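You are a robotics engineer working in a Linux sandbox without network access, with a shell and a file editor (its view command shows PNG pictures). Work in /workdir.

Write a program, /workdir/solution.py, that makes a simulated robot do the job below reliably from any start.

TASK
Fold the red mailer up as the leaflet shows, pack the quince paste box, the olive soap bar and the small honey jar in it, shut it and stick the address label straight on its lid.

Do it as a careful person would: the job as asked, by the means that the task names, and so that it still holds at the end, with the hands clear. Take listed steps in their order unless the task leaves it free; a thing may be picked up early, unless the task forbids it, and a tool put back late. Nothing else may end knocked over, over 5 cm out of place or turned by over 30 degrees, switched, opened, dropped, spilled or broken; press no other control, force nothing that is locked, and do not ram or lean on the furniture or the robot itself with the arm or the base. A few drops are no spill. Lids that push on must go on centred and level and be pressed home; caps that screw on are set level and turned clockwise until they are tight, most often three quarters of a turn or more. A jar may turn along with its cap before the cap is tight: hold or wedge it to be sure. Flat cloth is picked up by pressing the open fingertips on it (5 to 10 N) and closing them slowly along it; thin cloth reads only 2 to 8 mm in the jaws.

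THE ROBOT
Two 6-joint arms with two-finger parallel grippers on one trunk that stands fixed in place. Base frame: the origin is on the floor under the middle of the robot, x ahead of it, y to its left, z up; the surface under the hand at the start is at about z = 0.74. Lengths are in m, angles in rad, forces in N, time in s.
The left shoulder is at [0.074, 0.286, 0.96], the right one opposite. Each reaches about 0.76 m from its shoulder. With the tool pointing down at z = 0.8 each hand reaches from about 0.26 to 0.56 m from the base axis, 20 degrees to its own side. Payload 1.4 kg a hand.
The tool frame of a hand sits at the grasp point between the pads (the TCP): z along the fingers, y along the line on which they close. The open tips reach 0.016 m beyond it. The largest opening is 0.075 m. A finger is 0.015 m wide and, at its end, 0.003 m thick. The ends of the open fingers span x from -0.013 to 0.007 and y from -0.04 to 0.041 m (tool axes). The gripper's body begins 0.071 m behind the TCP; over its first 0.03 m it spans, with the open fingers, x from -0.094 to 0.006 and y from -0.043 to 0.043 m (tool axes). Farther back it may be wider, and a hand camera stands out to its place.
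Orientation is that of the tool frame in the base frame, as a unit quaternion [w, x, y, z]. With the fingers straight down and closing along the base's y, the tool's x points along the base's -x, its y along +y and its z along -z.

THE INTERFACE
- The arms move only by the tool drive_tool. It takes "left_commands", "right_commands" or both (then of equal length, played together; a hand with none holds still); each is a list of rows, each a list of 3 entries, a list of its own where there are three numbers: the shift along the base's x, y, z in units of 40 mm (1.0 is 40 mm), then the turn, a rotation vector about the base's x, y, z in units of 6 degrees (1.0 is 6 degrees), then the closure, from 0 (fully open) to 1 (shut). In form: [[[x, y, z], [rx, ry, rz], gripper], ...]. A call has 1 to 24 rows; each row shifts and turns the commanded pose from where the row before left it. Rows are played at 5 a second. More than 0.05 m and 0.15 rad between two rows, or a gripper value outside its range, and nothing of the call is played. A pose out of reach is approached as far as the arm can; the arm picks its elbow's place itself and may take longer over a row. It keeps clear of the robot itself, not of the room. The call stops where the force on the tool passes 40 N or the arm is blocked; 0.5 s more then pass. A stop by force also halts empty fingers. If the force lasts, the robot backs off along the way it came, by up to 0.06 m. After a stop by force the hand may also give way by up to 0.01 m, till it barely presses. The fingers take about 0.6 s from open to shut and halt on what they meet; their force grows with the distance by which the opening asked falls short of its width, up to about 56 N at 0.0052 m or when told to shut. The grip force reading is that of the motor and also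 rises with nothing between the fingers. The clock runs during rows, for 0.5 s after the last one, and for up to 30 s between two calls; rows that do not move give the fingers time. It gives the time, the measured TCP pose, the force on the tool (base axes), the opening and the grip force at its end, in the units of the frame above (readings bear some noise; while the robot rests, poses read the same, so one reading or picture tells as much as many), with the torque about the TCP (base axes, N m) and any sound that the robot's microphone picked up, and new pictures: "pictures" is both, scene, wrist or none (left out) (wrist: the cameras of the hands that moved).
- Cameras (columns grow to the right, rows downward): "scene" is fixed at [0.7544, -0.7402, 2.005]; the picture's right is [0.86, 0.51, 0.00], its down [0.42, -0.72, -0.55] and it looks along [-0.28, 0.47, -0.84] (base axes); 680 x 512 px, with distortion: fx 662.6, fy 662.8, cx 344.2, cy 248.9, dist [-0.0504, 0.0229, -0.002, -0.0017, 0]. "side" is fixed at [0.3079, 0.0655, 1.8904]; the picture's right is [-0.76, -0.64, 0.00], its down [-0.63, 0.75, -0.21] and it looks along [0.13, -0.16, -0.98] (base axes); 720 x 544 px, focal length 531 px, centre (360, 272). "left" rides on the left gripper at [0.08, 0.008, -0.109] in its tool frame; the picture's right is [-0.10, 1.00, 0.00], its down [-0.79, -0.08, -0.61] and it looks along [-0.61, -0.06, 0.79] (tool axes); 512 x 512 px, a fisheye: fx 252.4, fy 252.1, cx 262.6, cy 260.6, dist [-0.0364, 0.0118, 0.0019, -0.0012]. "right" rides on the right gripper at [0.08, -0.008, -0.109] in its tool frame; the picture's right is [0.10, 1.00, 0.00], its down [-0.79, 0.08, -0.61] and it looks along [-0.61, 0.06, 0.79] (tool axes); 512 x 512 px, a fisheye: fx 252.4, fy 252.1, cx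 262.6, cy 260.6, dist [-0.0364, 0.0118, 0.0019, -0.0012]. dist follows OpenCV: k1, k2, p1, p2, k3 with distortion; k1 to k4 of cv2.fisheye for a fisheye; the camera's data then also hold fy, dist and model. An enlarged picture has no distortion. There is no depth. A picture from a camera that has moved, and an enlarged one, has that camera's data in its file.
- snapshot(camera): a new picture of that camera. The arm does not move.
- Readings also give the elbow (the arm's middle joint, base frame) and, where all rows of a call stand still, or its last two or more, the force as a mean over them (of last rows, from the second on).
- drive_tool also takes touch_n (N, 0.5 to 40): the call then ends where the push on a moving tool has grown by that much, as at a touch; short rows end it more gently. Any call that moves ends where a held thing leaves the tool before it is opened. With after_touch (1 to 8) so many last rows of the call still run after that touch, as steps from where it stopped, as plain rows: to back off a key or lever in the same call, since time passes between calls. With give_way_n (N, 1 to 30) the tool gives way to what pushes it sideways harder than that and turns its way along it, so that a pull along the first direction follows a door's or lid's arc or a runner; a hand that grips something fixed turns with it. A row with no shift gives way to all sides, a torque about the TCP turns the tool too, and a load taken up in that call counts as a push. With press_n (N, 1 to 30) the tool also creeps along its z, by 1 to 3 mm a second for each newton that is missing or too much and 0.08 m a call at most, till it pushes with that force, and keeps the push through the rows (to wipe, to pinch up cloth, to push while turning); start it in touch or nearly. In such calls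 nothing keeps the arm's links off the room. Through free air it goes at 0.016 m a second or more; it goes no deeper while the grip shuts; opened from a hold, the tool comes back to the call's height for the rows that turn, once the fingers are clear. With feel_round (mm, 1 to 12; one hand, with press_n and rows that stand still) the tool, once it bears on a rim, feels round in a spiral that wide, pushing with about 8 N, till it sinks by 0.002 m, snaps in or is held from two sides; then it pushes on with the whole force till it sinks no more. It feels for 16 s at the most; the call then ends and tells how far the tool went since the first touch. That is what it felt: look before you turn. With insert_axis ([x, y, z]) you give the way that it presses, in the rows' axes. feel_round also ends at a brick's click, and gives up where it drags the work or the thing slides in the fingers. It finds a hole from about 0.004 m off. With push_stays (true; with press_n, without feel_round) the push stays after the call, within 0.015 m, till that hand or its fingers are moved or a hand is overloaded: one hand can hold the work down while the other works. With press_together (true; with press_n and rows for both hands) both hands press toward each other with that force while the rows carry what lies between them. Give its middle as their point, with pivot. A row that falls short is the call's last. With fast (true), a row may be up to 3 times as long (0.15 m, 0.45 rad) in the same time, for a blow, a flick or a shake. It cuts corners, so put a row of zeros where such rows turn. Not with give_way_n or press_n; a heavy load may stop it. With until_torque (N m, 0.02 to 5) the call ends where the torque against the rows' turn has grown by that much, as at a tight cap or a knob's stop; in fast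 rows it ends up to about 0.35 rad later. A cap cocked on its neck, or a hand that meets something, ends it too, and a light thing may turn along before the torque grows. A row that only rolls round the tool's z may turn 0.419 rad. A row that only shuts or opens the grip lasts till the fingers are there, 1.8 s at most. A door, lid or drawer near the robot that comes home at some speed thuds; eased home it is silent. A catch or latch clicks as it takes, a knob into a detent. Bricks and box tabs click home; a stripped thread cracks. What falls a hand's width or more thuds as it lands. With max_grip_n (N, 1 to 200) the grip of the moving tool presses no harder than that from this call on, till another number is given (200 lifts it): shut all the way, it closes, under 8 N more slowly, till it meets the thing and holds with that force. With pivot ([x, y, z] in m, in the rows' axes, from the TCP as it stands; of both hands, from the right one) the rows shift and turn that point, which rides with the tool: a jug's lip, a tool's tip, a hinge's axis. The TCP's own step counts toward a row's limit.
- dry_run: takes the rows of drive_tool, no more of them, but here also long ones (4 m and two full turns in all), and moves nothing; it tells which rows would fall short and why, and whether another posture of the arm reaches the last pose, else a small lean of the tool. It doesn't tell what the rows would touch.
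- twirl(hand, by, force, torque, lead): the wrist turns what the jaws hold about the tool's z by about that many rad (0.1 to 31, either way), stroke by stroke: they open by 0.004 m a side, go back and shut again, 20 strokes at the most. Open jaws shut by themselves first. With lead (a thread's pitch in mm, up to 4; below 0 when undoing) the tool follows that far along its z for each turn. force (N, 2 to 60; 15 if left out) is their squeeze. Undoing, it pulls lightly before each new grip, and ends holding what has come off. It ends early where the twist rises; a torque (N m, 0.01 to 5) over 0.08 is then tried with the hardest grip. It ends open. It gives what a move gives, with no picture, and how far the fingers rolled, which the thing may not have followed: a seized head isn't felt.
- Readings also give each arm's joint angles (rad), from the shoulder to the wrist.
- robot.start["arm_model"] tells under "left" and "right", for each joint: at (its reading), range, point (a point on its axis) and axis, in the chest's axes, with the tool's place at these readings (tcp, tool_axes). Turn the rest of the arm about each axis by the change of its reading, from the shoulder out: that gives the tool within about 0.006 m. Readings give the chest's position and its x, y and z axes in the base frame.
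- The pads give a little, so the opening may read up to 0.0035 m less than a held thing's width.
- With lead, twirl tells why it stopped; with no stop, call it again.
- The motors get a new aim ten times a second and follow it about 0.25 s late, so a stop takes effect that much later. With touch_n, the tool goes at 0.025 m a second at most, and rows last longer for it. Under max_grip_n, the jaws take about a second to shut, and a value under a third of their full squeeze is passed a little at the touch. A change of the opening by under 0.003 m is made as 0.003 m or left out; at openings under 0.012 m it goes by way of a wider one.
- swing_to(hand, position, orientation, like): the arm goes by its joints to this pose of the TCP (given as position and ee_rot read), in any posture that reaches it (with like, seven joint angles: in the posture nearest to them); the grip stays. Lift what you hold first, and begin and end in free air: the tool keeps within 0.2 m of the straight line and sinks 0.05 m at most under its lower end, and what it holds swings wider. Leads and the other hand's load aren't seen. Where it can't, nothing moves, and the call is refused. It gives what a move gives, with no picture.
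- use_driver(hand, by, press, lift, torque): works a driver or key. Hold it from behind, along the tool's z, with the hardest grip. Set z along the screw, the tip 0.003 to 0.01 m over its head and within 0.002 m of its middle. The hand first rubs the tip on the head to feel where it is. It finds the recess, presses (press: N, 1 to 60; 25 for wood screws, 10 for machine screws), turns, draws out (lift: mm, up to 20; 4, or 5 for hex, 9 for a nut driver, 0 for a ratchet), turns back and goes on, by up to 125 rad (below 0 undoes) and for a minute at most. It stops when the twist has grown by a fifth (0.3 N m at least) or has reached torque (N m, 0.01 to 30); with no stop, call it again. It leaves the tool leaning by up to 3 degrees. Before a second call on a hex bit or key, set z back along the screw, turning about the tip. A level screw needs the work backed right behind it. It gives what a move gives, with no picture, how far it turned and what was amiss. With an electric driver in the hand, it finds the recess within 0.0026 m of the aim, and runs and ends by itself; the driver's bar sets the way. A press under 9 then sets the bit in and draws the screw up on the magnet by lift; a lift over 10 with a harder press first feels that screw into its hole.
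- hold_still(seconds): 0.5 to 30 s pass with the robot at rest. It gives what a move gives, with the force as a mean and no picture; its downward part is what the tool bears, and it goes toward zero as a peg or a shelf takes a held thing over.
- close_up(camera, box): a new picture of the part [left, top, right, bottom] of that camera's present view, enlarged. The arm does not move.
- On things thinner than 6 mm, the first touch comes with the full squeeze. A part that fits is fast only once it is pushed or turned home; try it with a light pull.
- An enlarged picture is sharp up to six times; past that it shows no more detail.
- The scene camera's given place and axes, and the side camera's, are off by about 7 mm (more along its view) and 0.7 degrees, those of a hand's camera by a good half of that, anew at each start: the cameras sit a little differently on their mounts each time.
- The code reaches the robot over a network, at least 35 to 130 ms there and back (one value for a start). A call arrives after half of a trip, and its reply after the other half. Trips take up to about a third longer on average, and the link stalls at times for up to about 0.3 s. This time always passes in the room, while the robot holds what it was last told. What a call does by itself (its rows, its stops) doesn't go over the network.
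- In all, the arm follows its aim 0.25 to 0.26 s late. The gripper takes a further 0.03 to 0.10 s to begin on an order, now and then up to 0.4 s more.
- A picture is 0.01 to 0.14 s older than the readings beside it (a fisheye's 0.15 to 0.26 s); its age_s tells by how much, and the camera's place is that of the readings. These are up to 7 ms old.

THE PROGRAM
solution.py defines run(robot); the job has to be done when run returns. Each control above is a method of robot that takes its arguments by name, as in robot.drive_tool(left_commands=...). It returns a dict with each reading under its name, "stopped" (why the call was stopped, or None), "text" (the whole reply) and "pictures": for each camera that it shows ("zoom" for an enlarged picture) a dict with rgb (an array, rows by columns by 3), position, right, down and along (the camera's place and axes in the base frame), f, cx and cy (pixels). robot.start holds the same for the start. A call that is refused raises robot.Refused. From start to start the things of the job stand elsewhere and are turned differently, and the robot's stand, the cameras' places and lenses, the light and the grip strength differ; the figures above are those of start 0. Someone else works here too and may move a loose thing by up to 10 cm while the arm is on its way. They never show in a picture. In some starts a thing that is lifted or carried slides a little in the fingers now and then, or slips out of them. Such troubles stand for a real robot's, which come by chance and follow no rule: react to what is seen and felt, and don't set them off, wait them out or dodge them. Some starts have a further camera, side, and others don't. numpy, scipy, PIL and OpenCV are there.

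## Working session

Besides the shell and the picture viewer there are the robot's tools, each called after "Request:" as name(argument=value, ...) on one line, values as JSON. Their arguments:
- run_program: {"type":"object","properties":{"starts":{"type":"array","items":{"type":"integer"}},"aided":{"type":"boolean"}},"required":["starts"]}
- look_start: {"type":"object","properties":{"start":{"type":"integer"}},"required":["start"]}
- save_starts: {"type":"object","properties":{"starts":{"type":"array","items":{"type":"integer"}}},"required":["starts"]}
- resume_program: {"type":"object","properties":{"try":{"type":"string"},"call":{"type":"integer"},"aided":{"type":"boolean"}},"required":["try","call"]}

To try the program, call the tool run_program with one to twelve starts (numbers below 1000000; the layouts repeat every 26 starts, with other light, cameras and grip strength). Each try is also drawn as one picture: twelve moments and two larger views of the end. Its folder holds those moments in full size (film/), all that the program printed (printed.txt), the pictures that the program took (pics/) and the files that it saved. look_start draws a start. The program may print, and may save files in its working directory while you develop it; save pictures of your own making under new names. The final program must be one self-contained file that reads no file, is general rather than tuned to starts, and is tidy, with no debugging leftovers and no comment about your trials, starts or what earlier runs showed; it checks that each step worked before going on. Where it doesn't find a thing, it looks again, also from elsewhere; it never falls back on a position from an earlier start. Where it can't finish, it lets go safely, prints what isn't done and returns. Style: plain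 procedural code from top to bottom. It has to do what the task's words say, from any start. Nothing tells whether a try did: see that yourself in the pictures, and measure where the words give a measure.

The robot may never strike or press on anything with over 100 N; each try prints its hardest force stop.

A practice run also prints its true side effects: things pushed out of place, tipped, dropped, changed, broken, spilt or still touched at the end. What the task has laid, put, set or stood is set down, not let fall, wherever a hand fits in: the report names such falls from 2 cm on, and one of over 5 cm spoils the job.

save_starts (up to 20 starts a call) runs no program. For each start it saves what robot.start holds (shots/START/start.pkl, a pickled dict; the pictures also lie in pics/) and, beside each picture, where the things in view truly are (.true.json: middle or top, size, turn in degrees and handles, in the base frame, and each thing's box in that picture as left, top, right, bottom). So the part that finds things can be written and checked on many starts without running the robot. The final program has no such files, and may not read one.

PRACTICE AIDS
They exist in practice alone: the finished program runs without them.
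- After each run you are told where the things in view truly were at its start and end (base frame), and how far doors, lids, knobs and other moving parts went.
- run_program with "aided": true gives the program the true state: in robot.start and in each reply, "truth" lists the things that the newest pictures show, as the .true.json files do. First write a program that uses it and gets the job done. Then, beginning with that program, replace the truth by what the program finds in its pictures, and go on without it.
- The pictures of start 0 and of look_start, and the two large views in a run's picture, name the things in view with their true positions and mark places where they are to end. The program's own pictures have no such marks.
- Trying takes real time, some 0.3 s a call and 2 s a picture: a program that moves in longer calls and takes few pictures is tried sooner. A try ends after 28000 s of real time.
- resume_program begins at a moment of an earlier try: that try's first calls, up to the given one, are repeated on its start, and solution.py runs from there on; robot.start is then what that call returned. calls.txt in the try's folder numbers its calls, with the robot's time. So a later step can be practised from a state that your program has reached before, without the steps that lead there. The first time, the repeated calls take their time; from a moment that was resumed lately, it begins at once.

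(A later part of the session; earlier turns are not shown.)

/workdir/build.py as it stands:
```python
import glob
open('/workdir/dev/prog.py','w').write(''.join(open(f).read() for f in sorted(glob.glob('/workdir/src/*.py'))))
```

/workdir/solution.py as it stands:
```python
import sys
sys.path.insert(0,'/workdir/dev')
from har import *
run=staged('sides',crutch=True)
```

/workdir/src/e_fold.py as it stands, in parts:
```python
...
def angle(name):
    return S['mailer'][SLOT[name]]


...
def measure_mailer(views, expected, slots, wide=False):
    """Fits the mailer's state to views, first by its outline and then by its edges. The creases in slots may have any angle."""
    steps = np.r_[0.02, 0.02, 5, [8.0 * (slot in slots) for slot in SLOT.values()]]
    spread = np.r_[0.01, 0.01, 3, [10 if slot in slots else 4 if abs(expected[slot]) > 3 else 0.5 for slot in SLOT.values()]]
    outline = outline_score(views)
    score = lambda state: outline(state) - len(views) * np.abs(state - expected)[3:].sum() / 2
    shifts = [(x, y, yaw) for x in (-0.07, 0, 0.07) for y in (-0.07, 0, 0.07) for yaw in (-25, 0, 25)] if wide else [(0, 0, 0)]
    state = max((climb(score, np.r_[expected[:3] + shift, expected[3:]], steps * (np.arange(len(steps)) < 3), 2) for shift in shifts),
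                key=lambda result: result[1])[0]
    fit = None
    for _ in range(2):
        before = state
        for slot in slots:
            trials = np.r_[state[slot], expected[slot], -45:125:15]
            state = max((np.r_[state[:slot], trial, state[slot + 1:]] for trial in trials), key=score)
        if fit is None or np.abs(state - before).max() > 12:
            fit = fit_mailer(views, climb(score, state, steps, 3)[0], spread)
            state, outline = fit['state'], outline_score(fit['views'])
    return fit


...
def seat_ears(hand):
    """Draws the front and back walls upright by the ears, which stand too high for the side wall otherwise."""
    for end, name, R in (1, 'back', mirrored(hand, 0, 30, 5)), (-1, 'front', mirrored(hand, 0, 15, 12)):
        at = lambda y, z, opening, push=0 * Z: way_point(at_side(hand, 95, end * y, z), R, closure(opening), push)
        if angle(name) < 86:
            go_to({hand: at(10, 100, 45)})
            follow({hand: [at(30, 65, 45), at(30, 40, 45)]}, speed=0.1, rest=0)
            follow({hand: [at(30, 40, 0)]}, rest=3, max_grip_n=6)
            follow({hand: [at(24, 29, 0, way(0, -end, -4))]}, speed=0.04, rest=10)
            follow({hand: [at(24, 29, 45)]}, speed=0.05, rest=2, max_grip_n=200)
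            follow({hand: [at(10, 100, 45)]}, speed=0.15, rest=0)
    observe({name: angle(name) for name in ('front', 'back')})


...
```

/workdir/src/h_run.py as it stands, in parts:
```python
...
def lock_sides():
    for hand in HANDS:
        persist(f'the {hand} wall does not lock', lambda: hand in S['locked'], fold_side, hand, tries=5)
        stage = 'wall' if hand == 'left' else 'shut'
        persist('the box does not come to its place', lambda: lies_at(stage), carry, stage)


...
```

```bash
cd /workdir; for r in 056 057 058; do echo "--- $r"; grep -v '^import\|^sys\|^from\|^@main\|^def run' runs/${r}_start6/solution.py | cut -c1-200; cat runs/${r}_start6/printed.txt | sed 's/ R[OTI]=[0-9]*//g; s/ r[fb]=[0-9]*//g; s/ lid=-[0-9]*//' | cut -c1-130 | head -20; done 2>/dev/null | tail -32
```

```text
press [-89   1  66] e [ 4 -6 -4] w0 lf=89 lb=86 LO=49 LT=68 LI=51 box[470, 21, 741] y-91 t0 
== ck i call 210 t=436.4 real=82
== ck j call 213 t=443.0 real=89
== ck z call 214 t=443.0 real=90
--- 058
    begin(robot,'/workdir/runs/056_start6/ck_z.pkl'); true_box()
    travel('right',at_side('right',200,-25,130),mirrored('right',0,20,10),1)
    leave_base('left'); hold_base('right',press=20); true_box()
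    roll_side('left'); ck('h'); lock_side('left'); ck('i')
    travel('left',at_side('left',200,-25,130),mirrored('left',0,20,10),1)
    leave_base('right'); stow(*HANDS); true_box(); ck('j')
    S['robot'].snapshot(camera='scene')
lift [-122    3  108] e [ 4 -1  2] w0 F=88 B=88 LO=69 LT=8 LI=22 box[470, 22, 741] y-91 t0 
curl [-0. -2. -4.] [-146    2   79] e [ 0 -2 -4] w64 F=88 lf=92 lb=88 LO=69 LT=6 LI=20 box[470, 22, 741] y-91 t0 
curl [ 1. -3. -6.] [-107    0   75] e [ 1 -5 -8] w64 F=88 lf=92 lb=90 LO=90 LT=6 LI=19 box[470, 22, 741] y-91 t0 
curl [-3. -1. -2.] [-87   3  72] e [-3 -5 -8] w64 F=88 lf=92 lb=90 LO=90 LT=22 LI=32 box[470, 22, 741] y-91 t0 
curl [-3.  1. -1.] [-82   5  65] e [-4 -4 -8] w61 F=88 lf=92 lb=90 LO=90 LT=44 LI=33 box[470, 22, 741] y-91 t0 
curl [0. 1. 1.] [-77   5  58] e [-3 -3 -7] w55 F=88 lf=92 lb=90 LO=90 LT=65 LI=32 box[470, 22, 741] y-91 t0 
curl [5. 1. 5.] [-76   5  51] e [ 2 -2 -3] w44 F=88 lf=92 lb=90 LO=90 LT=85 LI=30 box[470, 22, 741] y-91 t0 
curl [5. 1. 9.] [-81   6  44] e [ 5 -1  5] w30 F=88 lf=92 lb=90 LO=90 LT=99 LI=40 box[470, 21, 741] y-91 t0 
curl [8. 2. 8.] [-84   6  39] e [11  1  9] w20 F=88 lf=92 lb=90 LO=90 LT=99 LI=60 box[470, 21, 741] y-91 t0 
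== ck h call 201 t=421.1 real=46
low [-84  -4   6] e [ 2 -8 -1] w34 F=88 lf=90 lb=90 LO=89 LT=98 LI=61 box[470, 21, 741] y-91 t0 
  !! call 203 stopped stopped in row 5 (right hand): the force on the tool passed its limit at 40 N (the readings are from after t
  ~~ call 203 stops so far: 1, the hardest at 40 N
  File "solution.py", line 9, in run
    roll_side('left'); ck('h'); lock_side('left'); ck('i')
                                ~~~~~~~~~^^^^^^^^
  File "/workdir/dev/fold.py", line 248, in lock_side
    follow({hand:[F(70,5,32,25,4),F(90,5,9,25,0),way_point(grip=1)]},speed=.05,rest=4); brief('foot',hand)
    ~~~~~~^^^^^^^^^^^^^^^^^^^^^^^^^^^^^^^^^^^^^^^^^^^^^^^^^^^^^^^^^^^^^^^^^^^^^^^^^^^^
 Balked('the arm was held up')
```

```bash
cd /workdir; python3 - <<'EOF'
p='src/e_fold.py'; s=open(p).read()
s=s.replace("        if angle(name) < 86:\n","        if angle(name) < 77:\n")
s=s.replace("""    for _ in range(2):
        if min(angle('front'), angle('back')) < 84:
            seat_ears(hand)
""","""    if min(angle('front'), angle('back')) < 77:
        seat_ears(hand)
""")
open(p,'w').write(s)
EOF
sed -i "s/fold_side, hand, tries=5/fold_side, hand, tries=2/" src/h_run.py
python3 build.py; sed -i "s/staged('sides'/staged('shut'/" solution.py
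```

```text
(no output)
```

Request:
run_program(starts=[0,2,6,9,12,16], aided=true)

```text
start 0: the program ran to its end; ended at 814 s after 411 calls; force stops 1, the hardest at 40 N; side effects: none; picture: runs/079_start0/film.png
truly, at the start (base frame, m): red mailer middle [0.453, -0.154, 0.741], turned 24.0 degrees; quince paste box middle [0.344, 0.191, 0.749], turned 38.0 degrees; red mailer inside top [0.452, -0.15, 0.743], turned 24.0 degrees; olive soap bar middle [0.383, 0.371, 0.749], turned -172.0 degrees; small honey jar middle [0.367, -0.42, 0.759], turned -92.0 degrees; address label middle [0.514, -0.346, 0.815], turned -90.0 degrees; red mailer left lid wing middle [0.278, -0.028, 0.741], turned to 0.0 degrees (shut 90.0, open 0.0); red mailer tuck flap middle [0.344, 0.096, 0.741], turned to -0.0 degrees (shut 90.0, open 0.0); red mailer lid middle [0.379, 0.015, 0.741], turned to -0.0 degrees (shut 90.0, open 0.0); red mailer left wall top middle [0.302, -0.22, 0.741], turned to 0.0 degrees (shut 90.0, open 0.0); red mailer left inner wall middle [0.271, -0.233, 0.741], turned to -0.0 degrees (shut 90.0, open 0.0); red mailer left back ear middle [0.304, -0.119, 0.741], turned to 0.0 degrees (shut 90.0, open 0.0); red mailer left outer wall middle [0.334, -0.206, 0.741], turned to -0.0 degrees (shut 90.0, open 0.0); red mailer back wall middle [0.416, -0.068, 0.741], turned to -0.0 degrees (shut 90.0, open 0.0); red mailer right lid wing middle [0.48, 0.061, 0.741], turned to 0.0 degrees (shut 90.0, open 0.0); red mailer left front ear middle [0.378, -0.287, 0.741], turned to -0.0 degrees (shut 90.0, open 0.0)
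truly, at the end (base frame, m): red mailer middle [0.472, 0.038, 0.741], turned -78.0 degrees; quince paste box middle [0.345, 0.454, 0.749], turned 0.0 degrees; red mailer inside top [0.476, 0.039, 0.743], turned -78.0 degrees; olive soap bar middle [0.447, 0.395, 0.749], turned -180.0 degrees; small honey jar middle [0.367, -0.42, 0.759], turned -92.0 degrees; address label middle [0.514, -0.346, 0.815], turned -90.0 degrees; red mailer left wall top middle [0.443, 0.173, 0.794], turned to 32.4 degrees (shut 90.0, open 0.0); red mailer left inner wall middle [0.449, 0.145, 0.81], turned to 71.7 degrees (shut 90.0, open 0.0); red mailer left outer wall middle [0.447, 0.153, 0.766], turned to 51.6 degrees (shut 90.0, open 0.0); red mailer left front ear middle [0.416, 0.123, 0.774], turned to 89.7 degrees (shut 90.0, open 0.0); red mailer left lid wing middle [0.531, 0.164, 0.863], turned to 0.1 degrees (shut 90.0, open 0.0); red mailer left back ear middle [0.489, 0.141, 0.775], turned to 84.7 degrees (shut 90.0, open 0.0); label feeder middle [0.555, -0.346, 0.777], turned -90.0 degrees; red mailer right inner wall middle [0.514, -0.156, 0.75], turned to 14.2 degrees (shut 90.0, open 0.0); red mailer right front ear middle [0.456, -0.062, 0.774], turned to 91.2 degrees (shut 90.0, open 0.0); red mailer right wall top middle [0.507, -0.123, 0.742], turned to 0.6 degrees (shut 90.0, open 0.0)
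truly, parts that move: red mailer left lid wing turns from 90 (shut) to 0 (open) degrees: 0 at the start, 0 to 0.1 on the way, 0.1 at the end; red mailer tuck flap turns from 90 (shut) to 0 (open) degrees: -0 at the start, -0 to 40.4 on the way, 13.1 at the end; red mailer lid turns from 90 (shut) to 0 (open) degrees: -0 at the start, -19.9 to 9.9 on the way, -7.1 at the end; red mailer left wall top turns from 90 (shut) to 0 (open) degrees: 0 at the start, -0.2 to 59.6 on the way, 32.4 at the end; red mailer left inner wall turns from 90 (shut) to 0 (open) degrees: -0 at the start, -0 to 123.3 on the way, 71.7 at the end; red mailer left back ear turns from 90 (shut) to 0 (open) degrees: 0 at the start, -77.4 to 149.7 on the way, 84.7 at the end; red mailer left outer wall turns from 90 (shut) to 0 (open) degrees: -0 at the start, -0.1 to 91.5 on the way, 51.6 at the end; red mailer back wall turns from 90 (shut) to 0 (open) degrees: -0 at the start, -0 to 160.8 on the way, 83.2 at the end
Trouble('the left wall does not lock')

start 2: the program ran to its end; ended at 472 s after 231 calls; force stops 2, the hardest at 40 N; side effects: none; picture: runs/079_start2/film.png
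truly, at the start (base frame, m): red mailer middle [0.468, -0.072, 0.741], turned 74.0 degrees; quince paste box middle [0.353, 0.354, 0.749], turned -93.0 degrees; red mailer inside top [0.464, -0.07, 0.743], turned 74.0 degrees; olive soap bar middle [0.607, 0.265, 0.749], turned -76.0 degrees; small honey jar middle [0.28, -0.373, 0.759], turned -166.0 degrees; address label middle [0.626, -0.261, 0.815], turned -108.0 degrees; red mailer left lid wing middle [0.259, -0.125, 0.741], turned to 0.0 degrees (shut 90.0, open 0.0); red mailer left back ear middle [0.345, -0.163, 0.741], turned to 0.0 degrees (shut 90.0, open 0.0); red mailer back wall middle [0.379, -0.045, 0.741], turned to -0.0 degrees (shut 90.0, open 0.0); red mailer lid middle [0.291, -0.019, 0.741], turned to -0.0 degrees (shut 90.0, open 0.0); red mailer left outer wall middle [0.431, -0.196, 0.741], turned to 0.0 degrees (shut 90.0, open 0.0); red mailer left wall top middle [0.421, -0.23, 0.741], turned to 0.0 degrees (shut 90.0, open 0.0); red mailer left inner wall middle [0.411, -0.263, 0.741], turned to 0.0 degrees (shut 90.0, open 0.0); red mailer tuck flap middle [0.207, 0.006, 0.741], turned to -0.0 degrees (shut 90.0, open 0.0); red mailer right lid wing middle [0.321, 0.087, 0.741], turned to 0.0 degrees (shut 90.0, open 0.0); red mailer left front ear middle [0.521, -0.215, 0.741], turned to -0.0 degrees (shut 90.0, open 0.0)
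truly, at the end (base frame, m): red mailer middle [0.407, -0.03, 0.742], turned 12.0 degrees; quince paste box middle [0.354, 0.414, 0.749], turned 0.0 degrees; red mailer inside top [0.406, -0.026, 0.743], turned 12.0 degrees; olive soap bar middle [0.58, 0.375, 0.749], turned -1.0 degrees; small honey jar middle [0.28, -0.373, 0.759], turned -166.0 degrees; address label middle [0.626, -0.261, 0.815], turned -108.0 degrees; red mailer tuck flap middle [0.349, 0.236, 0.742], turned to 0.0 degrees (shut 90.0, open 0.0); red mailer lid middle [0.368, 0.15, 0.742], turned to -0.0 degrees (shut 90.0, open 0.0); red mailer left front ear middle [0.306, -0.146, 0.742], turned to 0.0 degrees (shut 90.0, open 0.0); red mailer left lid wing middle [0.26, 0.128, 0.742], turned to 0.0 degrees (shut 90.0, open 0.0); red mailer right lid wing middle [0.476, 0.174, 0.742], turned to 0.0 degrees (shut 90.0, open 0.0); red mailer front wall middle [0.426, -0.121, 0.742], turned to -0.0 degrees (shut 90.0, open 0.0); red mailer back wall middle [0.387, 0.061, 0.742], turned to 0.0 degrees (shut 90.0, open 0.0); red mailer left outer wall middle [0.28, -0.058, 0.742], turned to 0.0 degrees (shut 90.0, open 0.0); red mailer left wall top middle [0.246, -0.065, 0.742], turned to -0.0 degrees (shut 90.0, open 0.0); red mailer left inner wall middle [0.212, -0.072, 0.742], turned to 0.0 degrees (shut 90.0, open 0.0)
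truly, parts that move: red mailer left lid wing turns from 90 (shut) to 0 (open) degrees: 0 at the start, 0 to 0 on the way, 0 at the end; red mailer left back ear turns from 90 (shut) to 0 (open) degrees: 0 at the start, 0 to 0.1 on the way, 0.1 at the end; red mailer back wall turns from 90 (shut) to 0 (open) degrees: -0 at the start, -0 to -0 on the way, 0 at the end; red mailer lid turns from 90 (shut) to 0 (open) degrees: -0 at the start, -0 to -0 on the way, -0 at the end; red mailer left outer wall turns from 90 (shut) to 0 (open) degrees: 0 at the start, 0 to 0.7 on the way, 0 at the end; red mailer left wall top turns from 90 (shut) to 0 (open) degrees: 0 at the start, 0 to 0 on the way, -0 at the end; red mailer left inner wall turns from 90 (shut) to 0 (open) degrees: 0 at the start, 0 to 0 on the way, 0 at the end; red mailer tuck flap turns from 90 (shut) to 0 (open) degrees: -0 at the start, -0 to -0 on the way, 0 at the end
Trouble('the blank does not come to lie ready')

start 6: the program ran to its end; ended at 781 s after 401 calls; force stops 2, the hardest at 40 N; side effects: fp box is still touched; fp box left inner is still touched; picture: runs/079_start6/film.png
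truly, at the start (base frame, m): red mailer middle [0.38, -0.051, 0.741], turned -84.0 degrees; quince paste box middle [0.555, 0.309, 0.749], turned 170.0 degrees; red mailer inside top [0.384, -0.051, 0.743], turned -84.0 degrees; olive soap bar middle [0.338, 0.341, 0.749], turned 68.0 degrees; small honey jar middle [0.404, -0.472, 0.759], turned -104.0 degrees; address label middle [0.532, -0.446, 0.815], turned -114.0 degrees; red mailer left front ear middle [0.276, 0.062, 0.741], turned to -0.0 degrees (shut 90.0, open 0.0); red mailer right inner wall middle [0.4, -0.249, 0.741], turned to 0.0 degrees (shut 90.0, open 0.0); red mailer right wall top middle [0.397, -0.215, 0.741], turned to 0.0 degrees (shut 90.0, open 0.0); red mailer right outer wall middle [0.393, -0.18, 0.741], turned to 0.0 degrees (shut 90.0, open 0.0); red mailer right front ear middle [0.301, -0.182, 0.741], turned to -0.0 degrees (shut 90.0, open 0.0); red mailer left outer wall middle [0.367, 0.078, 0.741], turned to 0.0 degrees (shut 90.0, open 0.0); red mailer left wall top middle [0.363, 0.113, 0.741], turned to 0.0 degrees (shut 90.0, open 0.0); red mailer left inner wall middle [0.36, 0.147, 0.741], turned to 0.0 degrees (shut 90.0, open 0.0); red mailer front wall middle [0.288, -0.06, 0.741], turned to 0.0 degrees (shut 90.0, open 0.0); red mailer right back ear middle [0.484, -0.163, 0.741], turned to 0.0 degrees (shut 90.0, open 0.0)
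truly, at the end (base frame, m): red mailer middle [0.497, 0.047, 0.741], turned -78.0 degrees; quince paste box middle [0.586, 0.376, 0.749], turned -180.0 degrees; red mailer inside top [0.501, 0.048, 0.743], turned -78.0 degrees; olive soap bar middle [0.332, 0.396, 0.749], turned 0.0 degrees; small honey jar middle [0.404, -0.472, 0.759], turned -104.0 degrees; address label middle [0.532, -0.446, 0.815], turned -114.0 degrees; red mailer left outer wall middle [0.476, 0.143, 0.773], turned to 89.9 degrees (shut 90.0, open 0.0); red mailer left inner wall middle [0.479, 0.13, 0.779], turned to 117.3 degrees (shut 90.0, open 0.0); red mailer right front ear middle [0.479, -0.052, 0.775], turned to 94.1 degrees (shut 90.0, open 0.0); red mailer left front ear middle [0.439, 0.132, 0.775], turned to 89.6 degrees (shut 90.0, open 0.0); red mailer left back ear middle [0.514, 0.148, 0.775], turned to 89.6 degrees (shut 90.0, open 0.0); red mailer left wall top middle [0.477, 0.141, 0.807], turned to 46.5 degrees (shut 90.0, open 0.0); red mailer front wall middle [0.433, 0.033, 0.772], turned to 81.7 degrees (shut 90.0, open 0.0); red mailer right outer wall middle [0.525, -0.08, 0.742], turned to 0.4 degrees (shut 90.0, open 0.0); red mailer right back ear middle [0.559, -0.046, 0.775], turned to 70.1 degrees (shut 90.0, open 0.0); red mailer back wall middle [0.562, 0.061, 0.773], turned to 81.7 degrees (shut 90.0, open 0.0)
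truly, parts that move: red mailer left front ear turns from 90 (shut) to 0 (open) degrees: -0 at the start, -78.8 to 170.1 on the way, 89.6 at the end; red mailer right inner wall turns from 90 (shut) to 0 (open) degrees: 0 at the start, 0 to 35.8 on the way, 14.9 at the end; red mailer right wall top turns from 90 (shut) to 0 (open) degrees: 0 at the start, 0 to 6.8 on the way, 0.9 at the end; red mailer right outer wall turns from 90 (shut) to 0 (open) degrees: 0 at the start, -0.1 to 1.4 on the way, 0.4 at the end; red mailer right front ear turns from 90 (shut) to 0 (open) degrees: -0 at the start, -78.3 to 166.7 on the way, 94.1 at the end; red mailer left outer wall turns from 90 (shut) to 0 (open) degrees: 0 at the start, -0.3 to 93.4 on the way, 89.9 at the end; red mailer left wall top turns from 90 (shut) to 0 (open) degrees: 0 at the start, -0.3 to 53.3 on the way, 46.5 at the end; red mailer left inner wall turns from 90 (shut) to 0 (open) degrees: 0 at the start, 0 to 120.6 on the way, 117.3 at the end
Balked('the arm was held up')

start 9: the program ran to its end; ended at 470 s after 230 calls; force stops 2, the hardest at 40 N; side effects: none; picture: runs/079_start9/film.png
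truly, at the start (base frame, m): red mailer middle [0.554, -0.001, 0.741], turned 65.0 degrees; quince paste box middle [0.501, 0.35, 0.749], turned 169.0 degrees; red mailer inside top [0.55, 0.0, 0.743], turned 65.0 degrees; olive soap bar middle [0.68, 0.29, 0.749], turned 136.0 degrees; small honey jar middle [0.423, -0.263, 0.759], turned 22.0 degrees; address label middle [0.667, -0.373, 0.815], turned -55.0 degrees; red mailer left lid wing middle [0.339, -0.021, 0.741], turned to 0.0 degrees (shut 90.0, open 0.0); red mailer left back ear middle [0.418, -0.072, 0.741], turned to 0.0 degrees (shut 90.0, open 0.0); red mailer left inner wall middle [0.468, -0.181, 0.741], turned to 0.0 degrees (shut 90.0, open 0.0); red mailer left wall top middle [0.483, -0.15, 0.741], turned to 0.0 degrees (shut 90.0, open 0.0); red mailer left outer wall middle [0.498, -0.119, 0.741], turned to 0.0 degrees (shut 90.0, open 0.0); red mailer lid middle [0.387, 0.078, 0.741], turned to -0.0 degrees (shut 90.0, open 0.0); red mailer back wall middle [0.469, 0.039, 0.741], turned to -0.0 degrees (shut 90.0, open 0.0); red mailer tuck flap middle [0.308, 0.116, 0.741], turned to -0.0 degrees (shut 90.0, open 0.0); red mailer left front ear middle [0.584, -0.151, 0.741], turned to -0.0 degrees (shut 90.0, open 0.0); red mailer right lid wing middle [0.434, 0.178, 0.741], turned to 0.0 degrees (shut 90.0, open 0.0)
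truly, at the end (base frame, m): red mailer middle [0.424, -0.019, 0.742], turned 17.0 degrees; quince paste box middle [0.505, 0.421, 0.749], turned -180.0 degrees; red mailer inside top [0.422, -0.015, 0.743], turned 17.0 degrees; olive soap bar middle [0.68, 0.29, 0.749], turned 136.0 degrees; small honey jar middle [0.38, -0.301, 0.759], turned 17.0 degrees; address label middle [0.667, -0.373, 0.815], turned -55.0 degrees; red mailer tuck flap middle [0.343, 0.241, 0.742], turned to 0.0 degrees (shut 90.0, open 0.0); red mailer lid middle [0.369, 0.157, 0.742], turned to -0.0 degrees (shut 90.0, open 0.0); red mailer left front ear middle [0.334, -0.143, 0.742], turned to 0.0 degrees (shut 90.0, open 0.0); red mailer right lid wing middle [0.474, 0.191, 0.742], turned to 0.1 degrees (shut 90.0, open 0.0); red mailer left lid wing middle [0.263, 0.125, 0.742], turned to 0.0 degrees (shut 90.0, open 0.0); red mailer front wall middle [0.451, -0.107, 0.742], turned to -0.0 degrees (shut 90.0, open 0.0); red mailer back wall middle [0.396, 0.07, 0.742], turned to 0.0 degrees (shut 90.0, open 0.0); red mailer left wall top middle [0.266, -0.068, 0.741], turned to -0.0 degrees (shut 90.0, open 0.0); red mailer left inner wall middle [0.234, -0.078, 0.741], turned to 0.0 degrees (shut 90.0, open 0.0); red mailer left outer wall middle [0.3, -0.058, 0.742], turned to -0.0 degrees (shut 90.0, open 0.0)
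truly, parts that move: red mailer left lid wing turns from 90 (shut) to 0 (open) degrees: 0 at the start, 0 to 0 on the way, 0 at the end; red mailer left back ear turns from 90 (shut) to 0 (open) degrees: 0 at the start, 0 to 0.1 on the way, 0.1 at the end; red mailer left inner wall turns from 90 (shut) to 0 (open) degrees: 0 at the start, 0 to 0 on the way, 0 at the end; red mailer left wall top turns from 90 (shut) to 0 (open) degrees: 0 at the start, 0 to 0 on the way, -0 at the end; red mailer left outer wall turns from 90 (shut) to 0 (open) degrees: 0 at the start, 0 to 0.4 on the way, -0 at the end; red mailer lid turns from 90 (shut) to 0 (open) degrees: -0 at the start, -0 to -0 on the way, -0 at the end; red mailer back wall turns from 90 (shut) to 0 (open) degrees: -0 at the start, -0 to -0 on the way, 0 at the end; red mailer tuck flap turns from 90 (shut) to 0 (open) degrees: -0 at the start, -0 to -0 on the way, 0 at the end
Trouble('the blank does not come to lie ready')

start 12: the program ran to its end; ended at 507 s after 244 calls; force stops 4, the hardest at 40 N; side effects: none; picture: runs/079_start12/film.png
truly, at the start (base frame, m): red mailer middle [0.482, -0.04, 0.741], turned 130.0 degrees; quince paste box middle [0.461, 0.26, 0.749], turned 135.0 degrees; red mailer inside top [0.479, -0.042, 0.743], turned 130.0 degrees; olive soap bar middle [0.297, 0.283, 0.749], turned 57.0 degrees; small honey jar middle [0.417, -0.441, 0.759], turned -49.0 degrees; address label middle [0.523, -0.316, 0.815], turned -128.0 degrees; red mailer lid middle [0.341, -0.159, 0.741], turned to -0.0 degrees (shut 90.0, open 0.0); red mailer tuck flap middle [0.274, -0.216, 0.741], turned to -0.0 degrees (shut 90.0, open 0.0); red mailer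 right lid wing middle [0.269, -0.075, 0.741], turned to 0.0 degrees (shut 90.0, open 0.0); red mailer right inner wall middle [0.353, 0.112, 0.741], turned to 0.0 degrees (shut 90.0, open 0.0); red mailer back wall middle [0.411, -0.1, 0.741], turned to -0.0 degrees (shut 90.0, open 0.0); red mailer right wall top middle [0.375, 0.086, 0.741], turned to 0.0 degrees (shut 90.0, open 0.0); red mailer right back ear middle [0.333, -0.006, 0.741], turned to 0.0 degrees (shut 90.0, open 0.0); red mailer right outer wall middle [0.398, 0.059, 0.741], turned to 0.0 degrees (shut 90.0, open 0.0); red mailer left lid wing middle [0.412, -0.244, 0.741], turned to 0.0 degrees (shut 90.0, open 0.0); red mailer left back ear middle [0.491, -0.192, 0.741], turned to 0.0 degrees (shut 90.0, open 0.0)
truly, at the end (base frame, m): red mailer middle [0.428, 0.01, 0.742], turned 36.0 degrees; quince paste box middle [0.471, 0.438, 0.749], turned -180.0 degrees; red mailer inside top [0.425, 0.013, 0.743], turned 36.0 degrees; olive soap bar middle [0.323, 0.397, 0.749], turned 1.0 degrees; small honey jar middle [0.417, -0.441, 0.759], turned -49.0 degrees; address label middle [0.523, -0.316, 0.815], turned -128.0 degrees; red mailer tuck flap middle [0.267, 0.229, 0.742], turned to 0.0 degrees (shut 90.0, open 0.0); red mailer right lid wing middle [0.408, 0.224, 0.742], turned to 0.0 degrees (shut 90.0, open 0.0); red mailer lid middle [0.319, 0.159, 0.741], turned to -0.0 degrees (shut 90.0, open 0.0); red mailer left front ear middle [0.383, -0.137, 0.742], turned to 0.0 degrees (shut 90.0, open 0.0); label feeder middle [0.555, -0.341, 0.777], turned -128.0 degrees; red mailer right back ear middle [0.473, 0.156, 0.742], turned to 0.0 degrees (shut 90.0, open 0.0); red mailer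 left inner wall middle [0.267, -0.108, 0.742], turned to 0.1 degrees (shut 90.0, open 0.0); red mailer left wall top middle [0.295, -0.088, 0.742], turned to -0.0 degrees (shut 90.0, open 0.0); red mailer back wall middle [0.373, 0.085, 0.741], turned to 0.0 degrees (shut 90.0, open 0.0); red mailer left lid wing middle [0.229, 0.094, 0.742], turned to 0.0 degrees (shut 90.0, open 0.0)
truly, parts that move: red mailer lid turns from 90 (shut) to 0 (open) degrees: -0 at the start, -0 to -0 on the way, -0 at the end; red mailer tuck flap turns from 90 (shut) to 0 (open) degrees: -0 at the start, -0 to -0 on the way, 0 at the end; red mailer right lid wing turns from 90 (shut) to 0 (open) degrees: 0 at the start, 0 to 0 on the way, 0 at the end; red mailer right inner wall turns from 90 (shut) to 0 (open) degrees: 0 at the start, 0 to 0 on the way, 0 at the end; red mailer back wall turns from 90 (shut) to 0 (open) degrees: -0 at the start, -0 to -0 on the way, 0 at the end; red mailer right wall top turns from 90 (shut) to 0 (open) degrees: 0 at the start, 0 to 0 on the way, -0 at the end; red mailer right back ear turns from 90 (shut) to 0 (open) degrees: 0 at the start, 0 to 0 on the way, 0 at the end; red mailer right outer wall turns from 90 (shut) to 0 (open) degrees: 0 at the start, 0 to 0 on the way, 0 at the end
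Trouble('the blank does not come to lie ready')

start 16: the program ran to its end; ended at 475 s after 240 calls; force stops 2, the hardest at 40 N; side effects: none; picture: runs/079_start16/film.png
truly, at the start (base frame, m): red mailer middle [0.391, -0.014, 0.741], turned 126.0 degrees; quince paste box middle [0.28, 0.32, 0.749], turned 17.0 degrees; red mailer inside top [0.388, -0.017, 0.743], turned 126.0 degrees; olive soap bar middle [0.461, 0.299, 0.749], turned 142.0 degrees; small honey jar middle [0.593, -0.346, 0.759], turned -55.0 degrees; address label middle [0.352, -0.498, 0.815], turned -105.0 degrees; red mailer right back ear middle [0.245, 0.032, 0.741], turned to 0.0 degrees (shut 90.0, open 0.0); red mailer right outer wall middle [0.315, 0.092, 0.741], turned to 0.0 degrees (shut 90.0, open 0.0); red mailer right wall top middle [0.295, 0.12, 0.741], turned to 0.0 degrees (shut 90.0, open 0.0); red mailer right inner wall middle [0.275, 0.148, 0.741], turned to 0.0 degrees (shut 90.0, open 0.0); label feeder middle [0.391, -0.508, 0.777], turned -105.0 degrees; red mailer right lid wing middle [0.176, -0.032, 0.741], turned to 0.0 degrees (shut 90.0, open 0.0); red mailer back wall middle [0.315, -0.068, 0.741], turned to -0.0 degrees (shut 90.0, open 0.0); red mailer right front ear middle [0.394, 0.139, 0.741], turned to -0.0 degrees (shut 90.0, open 0.0); red mailer lid middle [0.241, -0.121, 0.741], turned to -0.0 degrees (shut 90.0, open 0.0); red mailer front wall middle [0.466, 0.04, 0.741], turned to 0.0 degrees (shut 90.0, open 0.0)
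truly, at the end (base frame, m): red mailer middle [0.422, -0.024, 0.742], turned 18.0 degrees; quince paste box middle [0.361, 0.417, 0.749], turned 0.0 degrees; red mailer inside top [0.42, -0.02, 0.743], turned 18.0 degrees; olive soap bar middle [0.488, 0.396, 0.749], turned 179.0 degrees; small honey jar middle [0.593, -0.346, 0.759], turned -55.0 degrees; address label middle [0.352, -0.498, 0.815], turned -105.0 degrees; red mailer tuck flap middle [0.339, 0.235, 0.742], turned to 0.0 degrees (shut 90.0, open 0.0); red mailer lid middle [0.365, 0.152, 0.742], turned to -0.0 degrees (shut 90.0, open 0.0); red mailer left front ear middle [0.333, -0.149, 0.742], turned to 0.0 degrees (shut 90.0, open 0.0); red mailer right lid wing middle [0.47, 0.186, 0.742], turned to 0.0 degrees (shut 90.0, open 0.0); label feeder middle [0.391, -0.508, 0.777], turned -105.0 degrees; red mailer left lid wing middle [0.26, 0.119, 0.742], turned to 0.0 degrees (shut 90.0, open 0.0); red mailer front wall middle [0.45, -0.112, 0.742], turned to -0.0 degrees (shut 90.0, open 0.0); red mailer left wall top middle [0.265, -0.074, 0.742], turned to -0.1 degrees (shut 90.0, open 0.0); red mailer left inner wall middle [0.232, -0.085, 0.742], turned to 0.0 degrees (shut 90.0, open 0.0); red mailer left outer wall middle [0.298, -0.064, 0.742], turned to 0.0 degrees (shut 90.0, open 0.0)
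truly, parts that move: red mailer right back ear turns from 90 (shut) to 0 (open) degrees: 0 at the start, 0 to 0 on the way, 0 at the end; red mailer right outer wall turns from 90 (shut) to 0 (open) degrees: 0 at the start, 0 to 0 on the way, 0 at the end; red mailer right wall top turns from 90 (shut) to 0 (open) degrees: 0 at the start, 0 to 0 on the way, -0 at the end; red mailer right inner wall turns from 90 (shut) to 0 (open) degrees: 0 at the start, 0 to 0 on the way, 0 at the end; red mailer right lid wing turns from 90 (shut) to 0 (open) degrees: 0 at the start, 0 to 0 on the way, 0 at the end; red mailer back wall turns from 90 (shut) to 0 (open) degrees: -0 at the start, -0 to -0 on the way, 0 at the end; red mailer right front ear turns from 90 (shut) to 0 (open) degrees: -0 at the start, -0 to 0.1 on the way, 0.1 at the end; red mailer lid turns from 90 (shut) to 0 (open) degrees: -0 at the start, -0 to -0 on the way, -0 at the end
Trouble('the blank does not come to lie ready')
```

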